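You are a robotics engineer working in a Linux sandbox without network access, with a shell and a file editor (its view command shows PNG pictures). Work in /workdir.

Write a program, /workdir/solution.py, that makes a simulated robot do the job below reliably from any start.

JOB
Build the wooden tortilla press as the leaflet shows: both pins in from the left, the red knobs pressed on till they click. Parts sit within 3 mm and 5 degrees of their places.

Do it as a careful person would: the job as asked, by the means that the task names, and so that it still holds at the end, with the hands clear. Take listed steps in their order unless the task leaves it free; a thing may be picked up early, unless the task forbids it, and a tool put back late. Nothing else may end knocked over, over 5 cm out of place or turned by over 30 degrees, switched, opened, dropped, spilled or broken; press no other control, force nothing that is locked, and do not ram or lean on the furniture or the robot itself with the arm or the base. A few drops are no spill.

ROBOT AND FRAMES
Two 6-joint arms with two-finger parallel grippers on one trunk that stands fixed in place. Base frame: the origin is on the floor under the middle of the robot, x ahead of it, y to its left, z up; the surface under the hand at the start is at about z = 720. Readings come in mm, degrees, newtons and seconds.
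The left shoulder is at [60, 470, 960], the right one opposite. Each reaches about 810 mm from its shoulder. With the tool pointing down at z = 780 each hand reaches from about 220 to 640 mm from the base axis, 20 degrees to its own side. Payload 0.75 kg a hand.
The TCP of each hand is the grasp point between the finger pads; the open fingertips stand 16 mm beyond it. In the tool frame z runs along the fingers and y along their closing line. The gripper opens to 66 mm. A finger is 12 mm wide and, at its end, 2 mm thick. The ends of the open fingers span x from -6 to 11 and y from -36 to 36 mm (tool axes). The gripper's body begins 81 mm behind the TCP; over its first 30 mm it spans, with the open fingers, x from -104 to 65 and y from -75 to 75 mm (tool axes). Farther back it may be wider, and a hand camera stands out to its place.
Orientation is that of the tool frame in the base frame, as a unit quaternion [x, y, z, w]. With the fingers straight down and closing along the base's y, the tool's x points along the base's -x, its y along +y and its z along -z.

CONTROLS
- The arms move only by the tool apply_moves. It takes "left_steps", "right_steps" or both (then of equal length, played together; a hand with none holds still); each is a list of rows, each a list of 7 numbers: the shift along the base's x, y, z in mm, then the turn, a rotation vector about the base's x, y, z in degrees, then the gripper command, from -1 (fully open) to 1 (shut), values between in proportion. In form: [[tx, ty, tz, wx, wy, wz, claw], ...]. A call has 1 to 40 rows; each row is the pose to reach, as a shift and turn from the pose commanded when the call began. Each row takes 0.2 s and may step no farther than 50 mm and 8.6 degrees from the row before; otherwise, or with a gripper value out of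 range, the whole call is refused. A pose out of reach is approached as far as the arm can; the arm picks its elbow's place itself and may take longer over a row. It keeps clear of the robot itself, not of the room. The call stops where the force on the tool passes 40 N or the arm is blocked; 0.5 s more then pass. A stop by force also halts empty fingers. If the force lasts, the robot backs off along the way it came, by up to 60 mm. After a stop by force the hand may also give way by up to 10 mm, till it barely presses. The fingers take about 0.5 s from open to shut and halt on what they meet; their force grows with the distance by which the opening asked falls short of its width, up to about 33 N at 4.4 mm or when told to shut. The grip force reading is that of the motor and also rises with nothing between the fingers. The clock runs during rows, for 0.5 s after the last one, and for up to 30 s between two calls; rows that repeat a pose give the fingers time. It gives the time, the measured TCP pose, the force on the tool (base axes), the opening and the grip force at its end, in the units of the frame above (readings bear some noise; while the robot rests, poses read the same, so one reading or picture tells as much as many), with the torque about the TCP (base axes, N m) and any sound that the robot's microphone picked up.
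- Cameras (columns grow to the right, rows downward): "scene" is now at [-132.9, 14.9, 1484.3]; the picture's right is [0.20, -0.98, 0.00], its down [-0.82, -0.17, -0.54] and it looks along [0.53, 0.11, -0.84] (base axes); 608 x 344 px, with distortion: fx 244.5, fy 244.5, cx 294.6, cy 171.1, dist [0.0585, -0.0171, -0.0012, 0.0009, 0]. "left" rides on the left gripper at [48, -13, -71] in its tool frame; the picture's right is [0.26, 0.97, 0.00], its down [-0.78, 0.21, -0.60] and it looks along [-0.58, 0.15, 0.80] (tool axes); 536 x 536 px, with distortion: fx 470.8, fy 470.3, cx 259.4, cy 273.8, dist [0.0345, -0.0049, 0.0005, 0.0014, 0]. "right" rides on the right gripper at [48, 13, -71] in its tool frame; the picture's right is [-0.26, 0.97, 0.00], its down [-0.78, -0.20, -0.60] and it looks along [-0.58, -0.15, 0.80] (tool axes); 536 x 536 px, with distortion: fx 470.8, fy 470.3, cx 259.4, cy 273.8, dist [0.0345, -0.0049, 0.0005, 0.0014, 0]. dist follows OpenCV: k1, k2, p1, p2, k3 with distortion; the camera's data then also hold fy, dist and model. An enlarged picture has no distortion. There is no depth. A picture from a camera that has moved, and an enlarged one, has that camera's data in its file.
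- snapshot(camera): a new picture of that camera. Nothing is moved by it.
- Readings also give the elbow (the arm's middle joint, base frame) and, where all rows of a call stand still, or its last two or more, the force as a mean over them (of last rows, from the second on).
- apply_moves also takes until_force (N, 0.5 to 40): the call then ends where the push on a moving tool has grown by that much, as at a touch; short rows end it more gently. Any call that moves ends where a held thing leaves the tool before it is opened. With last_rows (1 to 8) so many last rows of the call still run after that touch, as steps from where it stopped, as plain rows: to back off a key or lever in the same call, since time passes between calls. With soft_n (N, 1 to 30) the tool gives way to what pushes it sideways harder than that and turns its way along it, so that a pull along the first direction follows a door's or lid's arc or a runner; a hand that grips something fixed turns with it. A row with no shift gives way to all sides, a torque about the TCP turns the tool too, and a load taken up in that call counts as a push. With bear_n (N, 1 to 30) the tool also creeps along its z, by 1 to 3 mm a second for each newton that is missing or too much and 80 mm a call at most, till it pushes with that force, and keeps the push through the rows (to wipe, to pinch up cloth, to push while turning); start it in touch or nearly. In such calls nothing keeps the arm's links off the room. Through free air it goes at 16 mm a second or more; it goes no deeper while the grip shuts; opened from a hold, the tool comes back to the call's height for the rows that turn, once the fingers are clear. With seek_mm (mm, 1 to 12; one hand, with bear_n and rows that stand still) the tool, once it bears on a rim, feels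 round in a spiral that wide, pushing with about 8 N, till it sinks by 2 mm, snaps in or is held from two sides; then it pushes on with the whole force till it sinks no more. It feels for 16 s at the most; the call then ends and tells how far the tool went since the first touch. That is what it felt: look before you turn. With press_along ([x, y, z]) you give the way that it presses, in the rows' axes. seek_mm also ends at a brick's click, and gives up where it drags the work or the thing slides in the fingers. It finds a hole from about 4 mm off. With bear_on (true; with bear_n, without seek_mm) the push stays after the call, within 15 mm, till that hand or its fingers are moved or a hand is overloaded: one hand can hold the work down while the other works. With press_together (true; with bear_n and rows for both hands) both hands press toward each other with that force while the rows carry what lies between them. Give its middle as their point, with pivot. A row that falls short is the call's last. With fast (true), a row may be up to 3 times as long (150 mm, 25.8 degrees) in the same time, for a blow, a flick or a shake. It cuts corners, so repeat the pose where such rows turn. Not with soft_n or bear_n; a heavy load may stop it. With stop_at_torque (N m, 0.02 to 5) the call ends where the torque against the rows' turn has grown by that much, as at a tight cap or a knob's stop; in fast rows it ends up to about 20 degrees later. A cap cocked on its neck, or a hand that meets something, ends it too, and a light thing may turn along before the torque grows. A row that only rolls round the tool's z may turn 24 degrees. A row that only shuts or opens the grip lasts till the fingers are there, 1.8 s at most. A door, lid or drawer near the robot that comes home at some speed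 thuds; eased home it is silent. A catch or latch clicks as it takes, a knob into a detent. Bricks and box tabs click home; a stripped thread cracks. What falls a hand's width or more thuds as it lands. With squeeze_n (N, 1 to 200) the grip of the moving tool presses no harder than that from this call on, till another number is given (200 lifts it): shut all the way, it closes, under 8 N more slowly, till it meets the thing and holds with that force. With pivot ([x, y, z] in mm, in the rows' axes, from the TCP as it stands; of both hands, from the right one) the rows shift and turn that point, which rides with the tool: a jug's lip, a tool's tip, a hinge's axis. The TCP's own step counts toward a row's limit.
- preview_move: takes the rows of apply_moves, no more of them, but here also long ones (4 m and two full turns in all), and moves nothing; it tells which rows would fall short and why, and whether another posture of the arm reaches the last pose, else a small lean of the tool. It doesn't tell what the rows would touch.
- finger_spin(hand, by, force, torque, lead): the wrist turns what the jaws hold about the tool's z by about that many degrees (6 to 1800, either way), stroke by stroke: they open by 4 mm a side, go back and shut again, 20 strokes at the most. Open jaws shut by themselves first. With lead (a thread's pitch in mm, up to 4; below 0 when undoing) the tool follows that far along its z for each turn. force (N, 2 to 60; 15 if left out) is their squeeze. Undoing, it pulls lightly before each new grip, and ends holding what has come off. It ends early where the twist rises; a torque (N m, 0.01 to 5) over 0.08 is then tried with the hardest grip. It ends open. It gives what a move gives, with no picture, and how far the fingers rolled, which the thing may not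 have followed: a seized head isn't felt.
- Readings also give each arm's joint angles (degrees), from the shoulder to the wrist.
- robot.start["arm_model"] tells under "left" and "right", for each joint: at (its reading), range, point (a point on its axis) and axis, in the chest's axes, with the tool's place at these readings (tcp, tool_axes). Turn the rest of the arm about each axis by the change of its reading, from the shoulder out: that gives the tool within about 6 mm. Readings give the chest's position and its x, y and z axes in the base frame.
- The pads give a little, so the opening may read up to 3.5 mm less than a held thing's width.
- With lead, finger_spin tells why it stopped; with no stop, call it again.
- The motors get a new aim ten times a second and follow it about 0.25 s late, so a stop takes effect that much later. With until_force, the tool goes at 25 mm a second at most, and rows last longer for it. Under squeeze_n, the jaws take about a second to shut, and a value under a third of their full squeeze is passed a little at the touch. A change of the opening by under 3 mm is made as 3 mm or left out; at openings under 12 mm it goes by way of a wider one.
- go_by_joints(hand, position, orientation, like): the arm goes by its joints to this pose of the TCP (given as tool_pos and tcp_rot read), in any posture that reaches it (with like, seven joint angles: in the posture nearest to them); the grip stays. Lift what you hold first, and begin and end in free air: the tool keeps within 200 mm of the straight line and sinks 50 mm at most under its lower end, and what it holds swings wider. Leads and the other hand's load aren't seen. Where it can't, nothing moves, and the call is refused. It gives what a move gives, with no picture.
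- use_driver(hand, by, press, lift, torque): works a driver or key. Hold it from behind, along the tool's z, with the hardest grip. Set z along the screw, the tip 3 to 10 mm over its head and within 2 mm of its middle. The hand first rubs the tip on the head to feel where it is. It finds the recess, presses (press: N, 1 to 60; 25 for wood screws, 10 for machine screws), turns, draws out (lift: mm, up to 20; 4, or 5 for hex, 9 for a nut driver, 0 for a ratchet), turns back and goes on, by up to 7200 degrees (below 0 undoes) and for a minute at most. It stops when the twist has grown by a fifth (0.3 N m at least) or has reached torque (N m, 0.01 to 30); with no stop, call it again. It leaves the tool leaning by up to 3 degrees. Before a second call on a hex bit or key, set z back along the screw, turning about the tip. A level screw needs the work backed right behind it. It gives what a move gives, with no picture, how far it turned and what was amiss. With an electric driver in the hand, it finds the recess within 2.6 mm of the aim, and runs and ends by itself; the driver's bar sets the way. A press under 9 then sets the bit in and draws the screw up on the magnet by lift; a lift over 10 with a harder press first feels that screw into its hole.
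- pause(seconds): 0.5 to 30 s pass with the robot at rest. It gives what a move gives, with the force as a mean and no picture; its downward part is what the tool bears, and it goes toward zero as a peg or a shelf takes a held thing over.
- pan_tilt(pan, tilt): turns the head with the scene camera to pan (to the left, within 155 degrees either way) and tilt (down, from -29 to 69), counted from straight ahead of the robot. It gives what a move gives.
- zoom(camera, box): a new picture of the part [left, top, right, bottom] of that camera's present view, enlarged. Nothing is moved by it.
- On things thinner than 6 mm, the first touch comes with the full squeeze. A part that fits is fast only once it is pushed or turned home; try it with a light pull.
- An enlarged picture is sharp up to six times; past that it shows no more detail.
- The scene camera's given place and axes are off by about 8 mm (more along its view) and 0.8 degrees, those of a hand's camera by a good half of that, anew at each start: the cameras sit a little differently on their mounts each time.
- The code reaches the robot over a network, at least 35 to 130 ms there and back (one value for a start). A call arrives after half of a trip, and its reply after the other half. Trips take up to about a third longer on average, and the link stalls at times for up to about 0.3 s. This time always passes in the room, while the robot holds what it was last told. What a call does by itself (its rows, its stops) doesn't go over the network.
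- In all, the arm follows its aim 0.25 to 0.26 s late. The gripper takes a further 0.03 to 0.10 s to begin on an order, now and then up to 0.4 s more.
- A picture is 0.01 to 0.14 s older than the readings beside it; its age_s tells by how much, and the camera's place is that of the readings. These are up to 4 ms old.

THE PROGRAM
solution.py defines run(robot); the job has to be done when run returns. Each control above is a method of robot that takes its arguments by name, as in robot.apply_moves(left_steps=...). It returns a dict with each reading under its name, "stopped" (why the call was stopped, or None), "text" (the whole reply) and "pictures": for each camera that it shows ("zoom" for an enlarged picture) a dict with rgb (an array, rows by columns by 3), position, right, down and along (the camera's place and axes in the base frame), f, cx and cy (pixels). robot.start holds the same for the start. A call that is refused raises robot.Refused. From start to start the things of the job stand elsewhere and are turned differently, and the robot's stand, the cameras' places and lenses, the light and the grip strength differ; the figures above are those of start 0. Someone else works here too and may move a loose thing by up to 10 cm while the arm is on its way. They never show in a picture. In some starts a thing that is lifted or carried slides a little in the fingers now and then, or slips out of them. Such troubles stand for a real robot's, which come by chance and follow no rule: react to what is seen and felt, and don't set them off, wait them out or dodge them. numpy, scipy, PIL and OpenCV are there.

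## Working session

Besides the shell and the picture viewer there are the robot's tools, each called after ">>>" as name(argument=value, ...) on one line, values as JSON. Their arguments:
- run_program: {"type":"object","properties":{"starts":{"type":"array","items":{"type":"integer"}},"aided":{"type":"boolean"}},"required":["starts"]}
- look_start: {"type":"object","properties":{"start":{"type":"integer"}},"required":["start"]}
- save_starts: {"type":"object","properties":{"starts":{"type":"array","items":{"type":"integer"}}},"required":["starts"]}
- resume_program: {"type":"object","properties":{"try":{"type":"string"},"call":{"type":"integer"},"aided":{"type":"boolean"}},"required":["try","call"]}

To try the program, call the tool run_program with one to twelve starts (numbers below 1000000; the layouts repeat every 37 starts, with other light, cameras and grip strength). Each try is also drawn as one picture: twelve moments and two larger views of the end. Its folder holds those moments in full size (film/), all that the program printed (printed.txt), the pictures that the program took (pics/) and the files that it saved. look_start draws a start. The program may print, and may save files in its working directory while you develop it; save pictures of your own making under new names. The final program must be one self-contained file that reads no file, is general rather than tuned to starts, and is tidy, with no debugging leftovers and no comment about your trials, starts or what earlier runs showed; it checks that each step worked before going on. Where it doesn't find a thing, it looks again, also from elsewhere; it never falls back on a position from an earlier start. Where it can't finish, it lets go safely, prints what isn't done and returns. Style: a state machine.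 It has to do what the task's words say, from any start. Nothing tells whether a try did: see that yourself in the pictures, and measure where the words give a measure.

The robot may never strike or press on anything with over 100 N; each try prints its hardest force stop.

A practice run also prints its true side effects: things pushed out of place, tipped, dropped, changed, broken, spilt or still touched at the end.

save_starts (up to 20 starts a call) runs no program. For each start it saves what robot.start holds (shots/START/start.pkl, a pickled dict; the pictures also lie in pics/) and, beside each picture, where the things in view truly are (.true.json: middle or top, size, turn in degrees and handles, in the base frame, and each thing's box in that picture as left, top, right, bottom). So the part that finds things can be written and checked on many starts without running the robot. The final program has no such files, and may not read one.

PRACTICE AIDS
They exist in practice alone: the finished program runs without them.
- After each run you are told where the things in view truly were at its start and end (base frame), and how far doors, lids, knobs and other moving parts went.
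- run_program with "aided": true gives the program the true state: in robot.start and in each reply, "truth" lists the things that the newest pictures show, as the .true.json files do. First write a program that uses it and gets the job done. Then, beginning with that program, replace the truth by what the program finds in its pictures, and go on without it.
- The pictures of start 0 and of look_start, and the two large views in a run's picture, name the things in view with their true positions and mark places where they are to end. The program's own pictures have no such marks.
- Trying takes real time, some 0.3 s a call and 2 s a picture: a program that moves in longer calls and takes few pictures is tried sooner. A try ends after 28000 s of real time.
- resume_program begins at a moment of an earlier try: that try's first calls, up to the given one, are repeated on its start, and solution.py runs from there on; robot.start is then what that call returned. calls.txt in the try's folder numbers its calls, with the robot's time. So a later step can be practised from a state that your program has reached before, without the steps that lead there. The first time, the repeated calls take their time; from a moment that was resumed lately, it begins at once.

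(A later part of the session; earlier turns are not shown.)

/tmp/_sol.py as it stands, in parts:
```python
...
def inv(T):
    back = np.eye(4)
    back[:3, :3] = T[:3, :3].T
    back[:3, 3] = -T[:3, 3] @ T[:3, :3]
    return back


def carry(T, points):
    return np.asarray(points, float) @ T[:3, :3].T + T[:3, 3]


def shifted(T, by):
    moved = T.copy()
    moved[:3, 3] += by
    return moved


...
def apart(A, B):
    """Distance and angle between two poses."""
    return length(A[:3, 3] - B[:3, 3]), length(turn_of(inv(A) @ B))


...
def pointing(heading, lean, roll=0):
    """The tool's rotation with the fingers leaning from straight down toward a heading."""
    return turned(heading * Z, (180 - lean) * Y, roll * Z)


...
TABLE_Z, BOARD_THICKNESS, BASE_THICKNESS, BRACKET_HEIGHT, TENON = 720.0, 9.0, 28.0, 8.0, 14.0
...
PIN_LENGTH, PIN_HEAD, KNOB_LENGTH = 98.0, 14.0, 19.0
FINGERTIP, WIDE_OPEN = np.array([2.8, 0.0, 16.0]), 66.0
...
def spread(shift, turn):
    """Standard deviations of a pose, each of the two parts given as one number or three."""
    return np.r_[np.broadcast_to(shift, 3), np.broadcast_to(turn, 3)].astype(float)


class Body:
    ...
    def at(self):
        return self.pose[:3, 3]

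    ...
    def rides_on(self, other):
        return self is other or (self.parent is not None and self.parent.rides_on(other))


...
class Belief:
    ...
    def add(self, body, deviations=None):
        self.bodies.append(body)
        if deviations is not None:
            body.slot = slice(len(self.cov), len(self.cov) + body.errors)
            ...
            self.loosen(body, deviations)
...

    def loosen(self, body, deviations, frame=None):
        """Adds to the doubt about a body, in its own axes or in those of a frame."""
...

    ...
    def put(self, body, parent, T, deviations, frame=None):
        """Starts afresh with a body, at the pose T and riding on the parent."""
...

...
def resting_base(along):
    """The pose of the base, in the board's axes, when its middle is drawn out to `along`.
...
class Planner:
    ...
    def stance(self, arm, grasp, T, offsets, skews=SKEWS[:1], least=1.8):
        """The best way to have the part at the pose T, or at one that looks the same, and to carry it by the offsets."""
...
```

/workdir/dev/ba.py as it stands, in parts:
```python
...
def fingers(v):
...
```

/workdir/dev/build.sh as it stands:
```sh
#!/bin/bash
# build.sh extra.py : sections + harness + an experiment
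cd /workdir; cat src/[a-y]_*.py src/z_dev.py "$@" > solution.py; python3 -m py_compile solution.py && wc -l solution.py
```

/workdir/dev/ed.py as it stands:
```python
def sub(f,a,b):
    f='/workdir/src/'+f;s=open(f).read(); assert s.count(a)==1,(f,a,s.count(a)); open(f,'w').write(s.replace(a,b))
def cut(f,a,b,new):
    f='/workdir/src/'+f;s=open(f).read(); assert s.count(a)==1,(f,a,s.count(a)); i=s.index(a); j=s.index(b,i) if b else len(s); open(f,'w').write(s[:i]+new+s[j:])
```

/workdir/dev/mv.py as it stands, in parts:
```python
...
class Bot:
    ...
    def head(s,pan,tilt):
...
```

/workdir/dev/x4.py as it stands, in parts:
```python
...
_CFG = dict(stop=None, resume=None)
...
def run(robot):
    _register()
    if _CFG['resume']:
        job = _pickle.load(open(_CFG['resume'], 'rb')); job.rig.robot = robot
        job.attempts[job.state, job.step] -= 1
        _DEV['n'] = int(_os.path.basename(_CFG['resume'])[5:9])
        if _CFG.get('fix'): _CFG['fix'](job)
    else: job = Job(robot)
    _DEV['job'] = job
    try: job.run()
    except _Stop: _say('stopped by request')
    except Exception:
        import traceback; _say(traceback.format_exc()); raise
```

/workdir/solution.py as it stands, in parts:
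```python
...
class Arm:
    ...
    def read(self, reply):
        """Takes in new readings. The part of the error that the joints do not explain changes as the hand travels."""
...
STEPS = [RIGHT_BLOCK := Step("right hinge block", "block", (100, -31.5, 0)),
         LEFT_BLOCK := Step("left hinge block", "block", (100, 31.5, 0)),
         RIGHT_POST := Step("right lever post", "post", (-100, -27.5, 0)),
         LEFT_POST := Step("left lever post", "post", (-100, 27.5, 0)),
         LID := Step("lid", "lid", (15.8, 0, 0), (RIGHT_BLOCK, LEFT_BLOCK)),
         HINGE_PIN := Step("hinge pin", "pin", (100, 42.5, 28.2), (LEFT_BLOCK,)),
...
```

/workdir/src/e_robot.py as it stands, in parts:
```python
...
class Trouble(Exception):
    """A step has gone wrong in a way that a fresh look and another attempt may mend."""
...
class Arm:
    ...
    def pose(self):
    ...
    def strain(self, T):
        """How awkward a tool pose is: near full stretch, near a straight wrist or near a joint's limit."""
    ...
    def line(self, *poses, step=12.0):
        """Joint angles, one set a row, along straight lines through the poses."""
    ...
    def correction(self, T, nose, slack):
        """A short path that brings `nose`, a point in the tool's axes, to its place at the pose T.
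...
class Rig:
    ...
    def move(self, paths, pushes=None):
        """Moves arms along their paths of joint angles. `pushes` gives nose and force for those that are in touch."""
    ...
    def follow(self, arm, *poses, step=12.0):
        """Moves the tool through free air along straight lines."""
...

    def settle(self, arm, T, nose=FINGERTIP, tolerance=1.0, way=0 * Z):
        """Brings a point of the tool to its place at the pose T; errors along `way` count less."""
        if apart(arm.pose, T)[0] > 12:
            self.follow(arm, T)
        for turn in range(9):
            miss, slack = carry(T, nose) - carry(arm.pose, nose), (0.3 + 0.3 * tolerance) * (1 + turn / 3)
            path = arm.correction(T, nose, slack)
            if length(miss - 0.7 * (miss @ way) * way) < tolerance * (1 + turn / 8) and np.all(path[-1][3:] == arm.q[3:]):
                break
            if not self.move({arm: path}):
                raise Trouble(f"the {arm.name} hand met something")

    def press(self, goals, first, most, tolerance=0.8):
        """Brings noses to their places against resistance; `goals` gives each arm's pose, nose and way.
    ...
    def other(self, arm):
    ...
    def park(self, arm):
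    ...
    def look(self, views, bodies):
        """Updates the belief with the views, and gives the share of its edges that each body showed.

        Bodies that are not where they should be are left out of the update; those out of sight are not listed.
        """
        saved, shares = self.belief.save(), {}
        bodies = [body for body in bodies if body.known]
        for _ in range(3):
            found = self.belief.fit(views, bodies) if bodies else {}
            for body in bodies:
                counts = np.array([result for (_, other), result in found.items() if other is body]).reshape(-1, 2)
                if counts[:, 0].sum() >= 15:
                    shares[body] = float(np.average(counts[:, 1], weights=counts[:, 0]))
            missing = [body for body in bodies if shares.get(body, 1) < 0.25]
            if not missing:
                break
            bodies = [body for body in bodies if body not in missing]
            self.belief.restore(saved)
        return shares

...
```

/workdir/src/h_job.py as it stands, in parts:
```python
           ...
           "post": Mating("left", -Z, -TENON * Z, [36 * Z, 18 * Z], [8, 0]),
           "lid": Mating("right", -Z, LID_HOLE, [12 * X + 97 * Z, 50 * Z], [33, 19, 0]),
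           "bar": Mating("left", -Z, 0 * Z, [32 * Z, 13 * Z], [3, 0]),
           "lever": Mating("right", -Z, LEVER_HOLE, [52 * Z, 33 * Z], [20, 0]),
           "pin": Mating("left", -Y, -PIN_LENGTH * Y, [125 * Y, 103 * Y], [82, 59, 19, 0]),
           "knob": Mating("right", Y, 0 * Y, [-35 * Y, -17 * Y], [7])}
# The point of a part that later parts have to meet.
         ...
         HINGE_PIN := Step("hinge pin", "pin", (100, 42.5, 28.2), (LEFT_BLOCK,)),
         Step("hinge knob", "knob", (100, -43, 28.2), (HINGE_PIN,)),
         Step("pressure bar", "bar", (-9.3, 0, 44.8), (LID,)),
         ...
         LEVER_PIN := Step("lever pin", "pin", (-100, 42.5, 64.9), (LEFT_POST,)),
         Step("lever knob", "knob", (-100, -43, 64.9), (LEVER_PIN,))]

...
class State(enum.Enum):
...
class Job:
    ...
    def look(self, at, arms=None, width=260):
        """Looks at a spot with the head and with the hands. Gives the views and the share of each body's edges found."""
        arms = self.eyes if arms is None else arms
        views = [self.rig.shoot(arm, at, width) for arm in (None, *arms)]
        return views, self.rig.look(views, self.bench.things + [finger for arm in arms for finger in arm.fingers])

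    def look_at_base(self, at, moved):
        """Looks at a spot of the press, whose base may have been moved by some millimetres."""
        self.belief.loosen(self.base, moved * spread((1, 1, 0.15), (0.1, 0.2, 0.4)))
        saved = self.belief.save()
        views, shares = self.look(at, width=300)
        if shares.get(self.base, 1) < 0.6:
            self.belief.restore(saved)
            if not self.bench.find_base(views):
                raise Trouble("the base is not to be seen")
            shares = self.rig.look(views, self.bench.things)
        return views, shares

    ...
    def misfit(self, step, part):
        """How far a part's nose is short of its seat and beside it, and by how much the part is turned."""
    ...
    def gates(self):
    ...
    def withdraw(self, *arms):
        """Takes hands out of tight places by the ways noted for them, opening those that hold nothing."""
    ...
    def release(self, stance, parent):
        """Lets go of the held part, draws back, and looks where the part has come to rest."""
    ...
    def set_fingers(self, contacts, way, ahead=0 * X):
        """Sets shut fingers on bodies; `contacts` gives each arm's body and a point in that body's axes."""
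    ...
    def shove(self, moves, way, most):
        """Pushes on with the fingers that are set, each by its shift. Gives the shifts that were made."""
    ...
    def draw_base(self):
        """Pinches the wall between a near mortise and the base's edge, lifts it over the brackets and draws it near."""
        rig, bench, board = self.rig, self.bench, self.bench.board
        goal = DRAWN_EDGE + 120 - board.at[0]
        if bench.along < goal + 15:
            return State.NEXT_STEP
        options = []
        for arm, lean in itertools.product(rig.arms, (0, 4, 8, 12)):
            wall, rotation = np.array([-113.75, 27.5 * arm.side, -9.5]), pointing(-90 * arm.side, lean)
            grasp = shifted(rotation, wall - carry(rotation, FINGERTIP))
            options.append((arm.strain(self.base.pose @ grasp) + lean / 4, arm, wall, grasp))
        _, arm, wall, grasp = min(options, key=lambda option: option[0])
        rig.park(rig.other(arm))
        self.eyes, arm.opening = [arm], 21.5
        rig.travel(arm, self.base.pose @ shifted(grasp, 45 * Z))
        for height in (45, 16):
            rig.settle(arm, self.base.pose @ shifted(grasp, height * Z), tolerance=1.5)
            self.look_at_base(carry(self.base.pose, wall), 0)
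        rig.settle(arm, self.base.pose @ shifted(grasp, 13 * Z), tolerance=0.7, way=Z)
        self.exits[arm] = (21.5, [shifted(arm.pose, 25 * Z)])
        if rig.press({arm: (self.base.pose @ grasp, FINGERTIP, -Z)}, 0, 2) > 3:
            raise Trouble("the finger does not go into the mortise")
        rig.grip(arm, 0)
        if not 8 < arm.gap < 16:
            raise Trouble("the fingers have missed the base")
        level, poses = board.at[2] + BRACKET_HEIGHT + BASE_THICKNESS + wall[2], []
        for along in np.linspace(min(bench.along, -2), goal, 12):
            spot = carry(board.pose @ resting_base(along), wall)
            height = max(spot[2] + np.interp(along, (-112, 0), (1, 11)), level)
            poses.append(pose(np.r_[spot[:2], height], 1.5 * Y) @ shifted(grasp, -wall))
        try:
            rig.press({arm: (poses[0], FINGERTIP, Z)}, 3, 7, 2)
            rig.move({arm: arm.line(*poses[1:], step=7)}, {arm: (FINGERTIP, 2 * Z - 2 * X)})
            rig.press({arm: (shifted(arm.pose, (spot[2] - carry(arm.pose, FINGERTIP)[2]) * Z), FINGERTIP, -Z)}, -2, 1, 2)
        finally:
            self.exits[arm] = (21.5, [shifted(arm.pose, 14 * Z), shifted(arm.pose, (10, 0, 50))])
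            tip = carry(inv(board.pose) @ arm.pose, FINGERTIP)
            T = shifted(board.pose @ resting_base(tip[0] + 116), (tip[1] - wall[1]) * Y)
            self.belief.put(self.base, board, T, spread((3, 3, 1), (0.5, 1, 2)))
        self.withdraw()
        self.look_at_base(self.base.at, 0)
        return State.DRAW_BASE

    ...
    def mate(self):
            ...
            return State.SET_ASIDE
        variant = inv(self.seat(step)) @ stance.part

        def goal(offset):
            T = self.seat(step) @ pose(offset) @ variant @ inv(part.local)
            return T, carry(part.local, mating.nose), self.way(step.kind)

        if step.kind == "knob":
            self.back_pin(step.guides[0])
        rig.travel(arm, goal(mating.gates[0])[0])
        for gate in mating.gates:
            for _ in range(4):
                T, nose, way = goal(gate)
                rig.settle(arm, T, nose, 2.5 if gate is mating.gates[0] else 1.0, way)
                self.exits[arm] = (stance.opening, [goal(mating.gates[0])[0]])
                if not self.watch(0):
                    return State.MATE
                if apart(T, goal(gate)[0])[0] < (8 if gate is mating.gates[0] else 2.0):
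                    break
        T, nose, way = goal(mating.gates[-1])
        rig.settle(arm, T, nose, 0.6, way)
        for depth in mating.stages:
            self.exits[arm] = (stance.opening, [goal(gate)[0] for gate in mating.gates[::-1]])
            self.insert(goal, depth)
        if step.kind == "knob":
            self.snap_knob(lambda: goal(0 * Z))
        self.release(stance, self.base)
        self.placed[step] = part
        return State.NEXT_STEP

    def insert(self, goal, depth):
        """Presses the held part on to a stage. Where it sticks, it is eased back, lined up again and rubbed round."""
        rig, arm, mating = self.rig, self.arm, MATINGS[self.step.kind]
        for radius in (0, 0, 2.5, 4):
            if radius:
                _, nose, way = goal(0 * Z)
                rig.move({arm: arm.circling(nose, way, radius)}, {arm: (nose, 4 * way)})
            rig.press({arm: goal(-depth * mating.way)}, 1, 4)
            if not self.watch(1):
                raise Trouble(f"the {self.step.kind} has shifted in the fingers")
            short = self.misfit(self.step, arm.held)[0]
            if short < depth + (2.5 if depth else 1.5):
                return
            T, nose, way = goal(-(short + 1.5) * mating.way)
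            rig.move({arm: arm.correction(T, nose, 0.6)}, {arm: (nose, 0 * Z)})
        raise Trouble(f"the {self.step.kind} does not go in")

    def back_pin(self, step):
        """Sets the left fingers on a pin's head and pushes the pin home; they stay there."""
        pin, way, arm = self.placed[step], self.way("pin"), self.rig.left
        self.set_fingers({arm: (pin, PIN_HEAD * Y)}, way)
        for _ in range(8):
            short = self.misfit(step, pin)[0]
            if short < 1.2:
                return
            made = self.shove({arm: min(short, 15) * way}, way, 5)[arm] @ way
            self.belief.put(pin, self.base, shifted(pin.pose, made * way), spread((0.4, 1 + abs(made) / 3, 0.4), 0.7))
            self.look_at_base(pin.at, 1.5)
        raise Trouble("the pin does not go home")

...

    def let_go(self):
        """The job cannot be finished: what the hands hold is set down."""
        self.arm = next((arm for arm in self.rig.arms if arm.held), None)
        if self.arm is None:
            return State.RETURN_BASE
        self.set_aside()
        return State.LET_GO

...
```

```bash
cd /workdir/dev; python3 - <<'EOF'
from ed import *
# group shares
sub('e_robot.py','''and gives the share of its edges that each body showed.
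''','''and gives the share of its edges that each body showed, with all that ride on it.
''')
sub('e_robot.py','in found.items() if other is body])','in found.items() if other.rides_on(body)])')
sub('e_robot.py','''    def settle(self, arm, T, nose=FINGERTIP, tolerance=1.0, way=0 * Z):
        """Brings a point of the tool to its place at the pose T; errors along `way` count less."""
        if apart(arm.pose, T)[0] > 12:
            self.follow(arm, T)
        for turn in range(9):''','''    def settle(self, arm, T, nose=FINGERTIP, tolerance=1.0, way=0 * Z, free=True):
        """Brings a point of the tool to its place at the pose T; errors along `way` count less. If not free, it may be in touch."""
        if apart(arm.pose, T)[0] > 12:
            self.follow(arm, T)
        for turn in range(9 if free else 3):''')
sub('e_robot.py','''            if not self.move({arm: path}):
                raise Trouble(f"the {arm.name} hand met something")

    def press''','''            if not self.move({arm: path}, None if free else {arm: ()}):
                raise Trouble(f"the {arm.name} hand met something")

    def press''')
sub('h_job.py','[finger for arm in arms for finger in arm.fingers])','[finger for arm in arms if arm.gap > 15 for finger in arm.fingers])')
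sub('h_job.py','''(0.1, 0.2, 0.4)))
        saved''','''(0.1, 0.2, 0.4)))
        for part in self.placed.values():
            self.belief.loosen(part, moved * spread(0.12, 0.25))
        saved''')
# draw
cut('h_job.py','        for arm, lean in itertools.product(rig.arms, (0, 4','        _, arm, wall, grasp','''        for arm, lean in itertools.product(rig.arms, (0, 4, 8, 12, 17)):
            wall, rotation = np.array([-113.75, (28 - lean / 6) * arm.side, -9.5]), pointing(-90 * arm.side, lean)
            grasp = shifted(rotation, wall - carry(rotation, FINGERTIP))
            options.append((arm.strain(self.base.pose @ grasp) + lean / 12, arm, wall, grasp))
''')
cut('h_job.py','        level, poses = board.at[2]','        finally:','''        level, poses = board.at[2] + BRACKET_HEIGHT + BASE_THICKNESS + wall[2], []
        for along in np.linspace(min(bench.along, -2), goal, 12):
            spot = carry(board.pose @ resting_base(along), wall)
            height = max(spot[2] + np.interp(along, (-112, 0), (1, 5)), level)
            poses.append(pose(np.r_[spot[:2], height], 1.5 * Y) @ shifted(grasp, -wall))
        try:
            start = carry(arm.pose, FINGERTIP)
            lift = (carry(poses[0], FINGERTIP) - start) * Z + X
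            if rig.press({arm: (shifted(arm.pose, lift), FINGERTIP, Z)}, 3, 6, 2) > 3.5:
                spot = start
            else:
                rig.move({arm: arm.line(*poses[1:], step=7)}, {arm: (FINGERTIP, 2 * Z - 2 * X)})
                spot = carry(board.pose @ resting_base(carry(inv(board.pose) @ arm.pose, FINGERTIP)[0] + 116), wall)
            rig.press({arm: (shifted(arm.pose, (spot - carry(arm.pose, FINGERTIP)) * Z), FINGERTIP, -Z)}, -2, 1, 2)
''')
# lid and lever
sub('h_job.py','[33, 19, 0]','[30, 19, 5, 0]')
sub('h_job.py','33 * Z], [20, 0]','32 * Z], [20, 5, 0]')
sub('h_job.py','(100, -43, 28.2)','(100, -44.7, 28.2)')
sub('h_job.py','(-100, -43, 64.9)','(-100, -44.7, 64.9)')
sub('h_job.py','[-35 * Y, -17 * Y], [7])','[-33 * Y, -15 * Y], [5])')
cut('h_job.py','        for depth in mating.stages:','    def insert(','''        rig.heard = ""
        for depth in mating.stages:
            self.exits[arm] = (stance.opening, [goal(gate)[0] for gate in mating.gates[::-1]])
            self.insert(goal, depth)
            if depth and step.kind in ("lid", "lever"):
                rig.settle(arm, *goal(depth * Z)[:2], 0.6, way if depth > 25 else self.way("pin"), free=False)
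        if step.kind == "knob":
            self.snap_knob(lambda: goal(0 * Z))
        self.release(stance, self.placed[step.guides[0]] if step.kind == "knob" else self.base)
        self.placed[step] = part
        if step.kind == "knob":
            self.push_pin(step.guides[0])
        return State.NEXT_STEP

''')
cut('h_job.py','    def back_pin(','    def let_go(','''    def touch_pin(self, step):
        """Sets the left fingers on a pin's head and pushes the pin home; they stay there."""
        self.set_fingers({self.rig.left: (self.placed[step], PIN_HEAD * Y)}, self.way("pin"))
        self.push_pin(step)

    def push_pin(self, step):
        """Pushes a pin home with the left fingers, which are on its head."""
        pin, way, arm = self.placed[step], self.way("pin"), self.rig.left
        for _ in range(8):
            short = self.misfit(step, pin)[0]
            if short < 1.0:
                return
            made = self.shove({arm: min(short, 15) * way}, way, 5)[arm] @ way
            self.belief.put(pin, self.base, shifted(pin.pose, made * way), spread((0.4, 1 + abs(made) / 3, 0.4), 0.7))
            self.look_at_base(pin.at, 1.5)
        raise Trouble("the pin does not go home")

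    def snap_knob(self, goal):
        """Presses knob and pin together, harder and harder, till the knob is heard to take."""
        rig, left, right = self.rig, self.rig.left, self.rig.right
        backing, way = left.q, self.way("knob")
        for force in (4, 9, 14, 18, 22, 26, 30, 34):
            T, nose, _ = goal()
            done = rig.move({right: right.correction(T, nose, 3), left: [backing]}, {right: (nose, force * way), left: (FINGERTIP, -force * way)})
            if "snap" in rig.heard or "click" in rig.heard:
                self.clicked.add(self.step)
            if self.step in self.clicked or not done:
                break
        rig.move({right: [right.q], left: [left.q]}, {right: (), left: ()})
        self.belief.loosen(self.placed[self.step.guides[0]], spread((0.2, 1.5, 0.2), 0.4))

    def push_home(self):
        """Pushes a pin, or a knob on its pin, the rest of the way with shut fingers."""
        step, part, right = self.step, self.placed[self.step], self.rig.right
        self.rig.park(right)
        self.touch_pin(step if step.kind == "pin" else step.guides[0])
        if step.kind == "knob" and step not in self.clicked:
            self.rig.heard = ""
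            self.set_fingers({right: (part, -KNOB_LENGTH * Y)}, self.way("knob"))
            T = shifted(right.pose, self.misfit(step, part)[0] * self.way("knob"))
            self.snap_knob(lambda: (T, FINGERTIP, None))
            self.belief.loosen(part, spread((0.3, 3, 0.3), 1))
            self.withdraw(right)
            self.look_at_base(part.at, 1)
            self.push_pin(step.guides[0])
        return State.NEXT_STEP

''')
sub('h_job.py','self.back_pin(step.guides[0])','self.touch_pin(step.guides[0])')
EOF
ls ../runs/018_start1/st | grep state | tail -22; grep -n "^33[01] \|^33[2] " ../runs/018_start1/calls.txt; tail -2 ../runs/018_start1/calls.txt
```

```text
state0197_mate.pkl
state0221_next_step.pkl
state0221_pick.pkl
state0232_mate.pkl
state0275_next_step.pkl
state0275_pick.pkl
state0286_mate.pkl
state0319_next_step.pkl
state0319_pick.pkl
state0331_mate.pkl
state0354_mate.pkl
state0354_next_step.pkl
state0387_mate.pkl
state0387_next_step.pkl
state0430_next_step.pkl
state0430_push_home.pkl
state0473_next_step.pkl
state0473_push_home.pkl
state0505_next_step.pkl
state0505_push_home.pkl
state0538_next_step.pkl
state0538_push_home.pkl
330:330 481.5 s apply_moves
331:331 483.7 s apply_moves
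332:332 483.7 s zoom
537 749.2 s zoom
538 749.2 s zoom
```

```bash
cd /workdir; python3 - <<'EOF'
s=open('dev/x4.py').read()
s=s.replace("""        job.attempts[job.state, job.step] -= 1
""","""        new = {s.name: s for s in STEPS}; job.step = new[job.step.name]; job.attempts = {}
        job.placed = {new[s.name]: p for s, p in job.placed.items()}; job.clicked = {new[s.name] for s in job.clicked}
""")
open('dev/x4.py','w').write(s)
EOF
cat > dev/res.sh <<'EOF'
#!/bin/bash
# res.sh RUN CALL_STATE [stop-expression] [fix-body]
cd /workdir; f=$(ls /workdir/runs/$(printf %03d $1)_*/st/state$2*.pkl | head -1); echo $f
cat > dev/cfg.py <<EOT
_CFG['stop'] = lambda s, name: (s.attempts.get((s.state, s.step), 0) > 3 and name not in ('next_step', 'return_base')) or (${3:-False})
_CFG['resume'] = '$f'
def _fix(job):
    ${4:-pass}
_CFG['fix'] = _fix
EOT
dev/build.sh dev/x4.py dev/cfg.py
EOF
chmod +x dev/res.sh; dev/res.sh 18 0331_mate; python3 -m pyflakes solution.py 2>/dev/null | head
```

```text
/workdir/runs/018_start1/st/state0331_mate.pkl
2327 solution.py
```

```bash
cd /workdir; ls; ls src dev runs; wc -l src/*; cat dev/cfg.py; cat dev/res.sh; cat dev/build.sh; cat dev/x4.py
```

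```text
R.pkl
R2.pkl
R3.pkl
__pycache__
dev
m.png
m0.png
m1.png
m2.png
m3.png
mont.py
pics
runs
shots
solution.py
src
start0
t1.py
t2.py
t3.py
tab.py
dev:
a1.py
a2.py
ba.py
build.sh
cfg.py
e1.py
e2.py
e3.py
e4.py
ed.py
f1.py
f2.pkl
f2.py
f3.pkl
f3.py
fake.py
fnd.py
k1.py
kin.py
lg.py
meas.py
mv.py
off.py
p1.py
p2.py
pl1.py
pl2.py
plot.py
relook.py
res.sh
s12.py
s13.py
shape.py
show.sh
sol.py
tc.py
tc2.py
x1.py
x2.py
x3.py
x4.py

runs:
002_start1
003_start1
004_start1
005_start1
006_start12
007_start2
008_start1
009_start1
010_start1
011_start1
012_start1
013_start1
014_start1
015_start1
016_start1
017_start1
018_start1

src:
a_geometry.py
b_shapes.py
c_vision.py
d_search.py
e_robot.py
f_bench.py
g_grasps.py
h_job.py
z_dev.py
   148 src/a_geometry.py
   239 src/b_shapes.py
   344 src/c_vision.py
    79 src/d_search.py
   443 src/e_robot.py
   155 src/f_bench.py
   172 src/g_grasps.py
   621 src/h_job.py
    64 src/z_dev.py
  2265 total
_CFG['stop'] = lambda s, name: (s.attempts.get((s.state, s.step), 0) > 3 and name not in ('next_step', 'return_base')) or (False)
_CFG['resume'] = '/workdir/runs/018_start1/st/state0331_mate.pkl'
def _fix(job):
    pass
_CFG['fix'] = _fix
#!/bin/bash
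# res.sh RUN CALL_STATE [stop-expression] [fix-body]
cd /workdir; f=$(ls /workdir/runs/$(printf %03d $1)_*/st/state$2*.pkl | head -1); echo $f
cat > dev/cfg.py <<EOT
_CFG['stop'] = lambda s, name: (s.attempts.get((s.state, s.step), 0) > 3 and name not in ('next_step', 'return_base')) or (${3:-False})
_CFG['resume'] = '$f'
def _fix(job):
    ${4:-pass}
_CFG['fix'] = _fix
EOT
dev/build.sh dev/x4.py dev/cfg.py
#!/bin/bash
# build.sh extra.py : sections + harness + an experiment
cd /workdir; cat src/[a-y]_*.py src/z_dev.py "$@" > solution.py; python3 -m py_compile solution.py && wc -l solution.py

# ---- dev wrapper
_CFG = dict(stop=None, resume=None)
def _rel(job, body):
    T = inv(job.base.pose) @ body.pose
    return '%s %s' % (T[:3, 3], turn_of(T))
def _wrap(cls, name, after=None):
    f = getattr(cls, name)
    def g(s, *a, **k):
        n0 = _DEV['n']
        try: r = f(s, *a, **k)
        except Trouble as e:
            _say('  !', name, e); raise
        if after: after(s, r, n0, *a, **k)
        return r
    setattr(cls, name, g)
def _sd(job, body, other, point): return np.sqrt(np.diag(job.belief.doubt(body, other, point)))
def _after_watch(s, r, n0, moved):
    arm = s.arm; part = arm.held; nose = carry(part.pose, MATINGS[part.kind].nose)
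    _say('  watch', r, 'nose', carry(inv(s.seat(s.step)), nose) - MATINGS[part.kind].nose, 'ang %.1f' % s.misfit(s.step, part)[2], 'sd', _sd(s, part, s.base, nose), 'F', arm.force, 'gap', arm.gap)
_wrap(Job, 'watch', _after_watch)
_wrap(Job, 'look_at_base', lambda s, r, n0, *a: _say('  base', s.base.local[:3, 3], turn_of(s.base.local), 'ends', s.bench.base_ends.round(1).tolist()))
_wrap(Job, 'plan', lambda s, r, n0, parts: _say('  plan', r[0].kind, r[0].middle, r[1].arm.name, 'cost %.1f+%.1f' % (r[1].cost, r[1].grasp.cost), 'z', r[1].tool[:3, 2].round(2).tolist(), 'open', r[1].opening, 'tip', carry(r[1].grasp.pose, FINGERTIP)))
_wrap(Job, 'release', lambda s, r, n0, st, parent: _say('  released'))
_wrap(Rig, 'settle', lambda s, r, n0, arm, T, nose=FINGERTIP, *a, **k: _say('  settle', arm.name[0], _DEV['n'] - n0, 'calls miss', carry(T, nose) - carry(arm.pose, nose), 'ang %.1f' % apart(T, arm.pose)[1], 'F', arm.force))
_wrap(Rig, 'press', lambda s, r, n0, goals, *a, **k: _say('  press', _DEV['n'] - n0, 'calls', *('%s miss %s F %s' % (arm.name[0], carry(T, nose) - carry(arm.pose, nose), arm.force) for arm, (T, nose, _) in goals.items())))
_wrap(Rig, 'grip', lambda s, r, n0, arm, opening: _say('  grip', arm.name[0], opening, '->', arm.gap))
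_wrap(Rig, 'travel', lambda s, r, n0, arm, T: _say('  travel', arm.name[0], carry(arm.pose, FINGERTIP), 'miss %.1f %.1f' % apart(T, arm.pose), 'q', arm.q.round(0)))
class _Stop(Exception): pass
def _state(name):
    f = getattr(Job, name)
    def g(s):
        _say('=====', name, s.step.name, s.attempts.get((s.state, s.step)), 'cpu %.0f' % _time.process_time())
        if name in ('next_step', 'return_base', 'report'):
            for step, part in list(s.placed.items())[-1 if name == 'next_step' else 0:]:
                _say('  placed', step.name, _rel(s, part), 'misfit', np.array(s.misfit(step, part)))
        _dump('state%04d_%s' % (_DEV['n'], name), s)
        if _CFG['stop'] and _CFG['stop'](s, name): raise _Stop
        try: return f(s)
        except Trouble as e:
            _say('  TROUBLE', e); raise
    setattr(Job, name, g)
for _n in 'survey draw_base next_step pick set_aside mate push_home let_go return_base report'.split(): _state(_n)
def run(robot):
    _register()
    if _CFG['resume']:
        job = _pickle.load(open(_CFG['resume'], 'rb')); job.rig.robot = robot
        new = {s.name: s for s in STEPS}; job.step = new[job.step.name]; job.attempts = {}
        job.placed = {new[s.name]: p for s, p in job.placed.items()}; job.clicked = {new[s.name] for s in job.clicked}
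        _DEV['n'] = int(_os.path.basename(_CFG['resume'])[5:9])
        if _CFG.get('fix'): _CFG['fix'](job)
    else: job = Job(robot)
    _DEV['job'] = job
    try: job.run()
    except _Stop: _say('stopped by request')
    except Exception:
        import traceback; _say(traceback.format_exc()); raise
```

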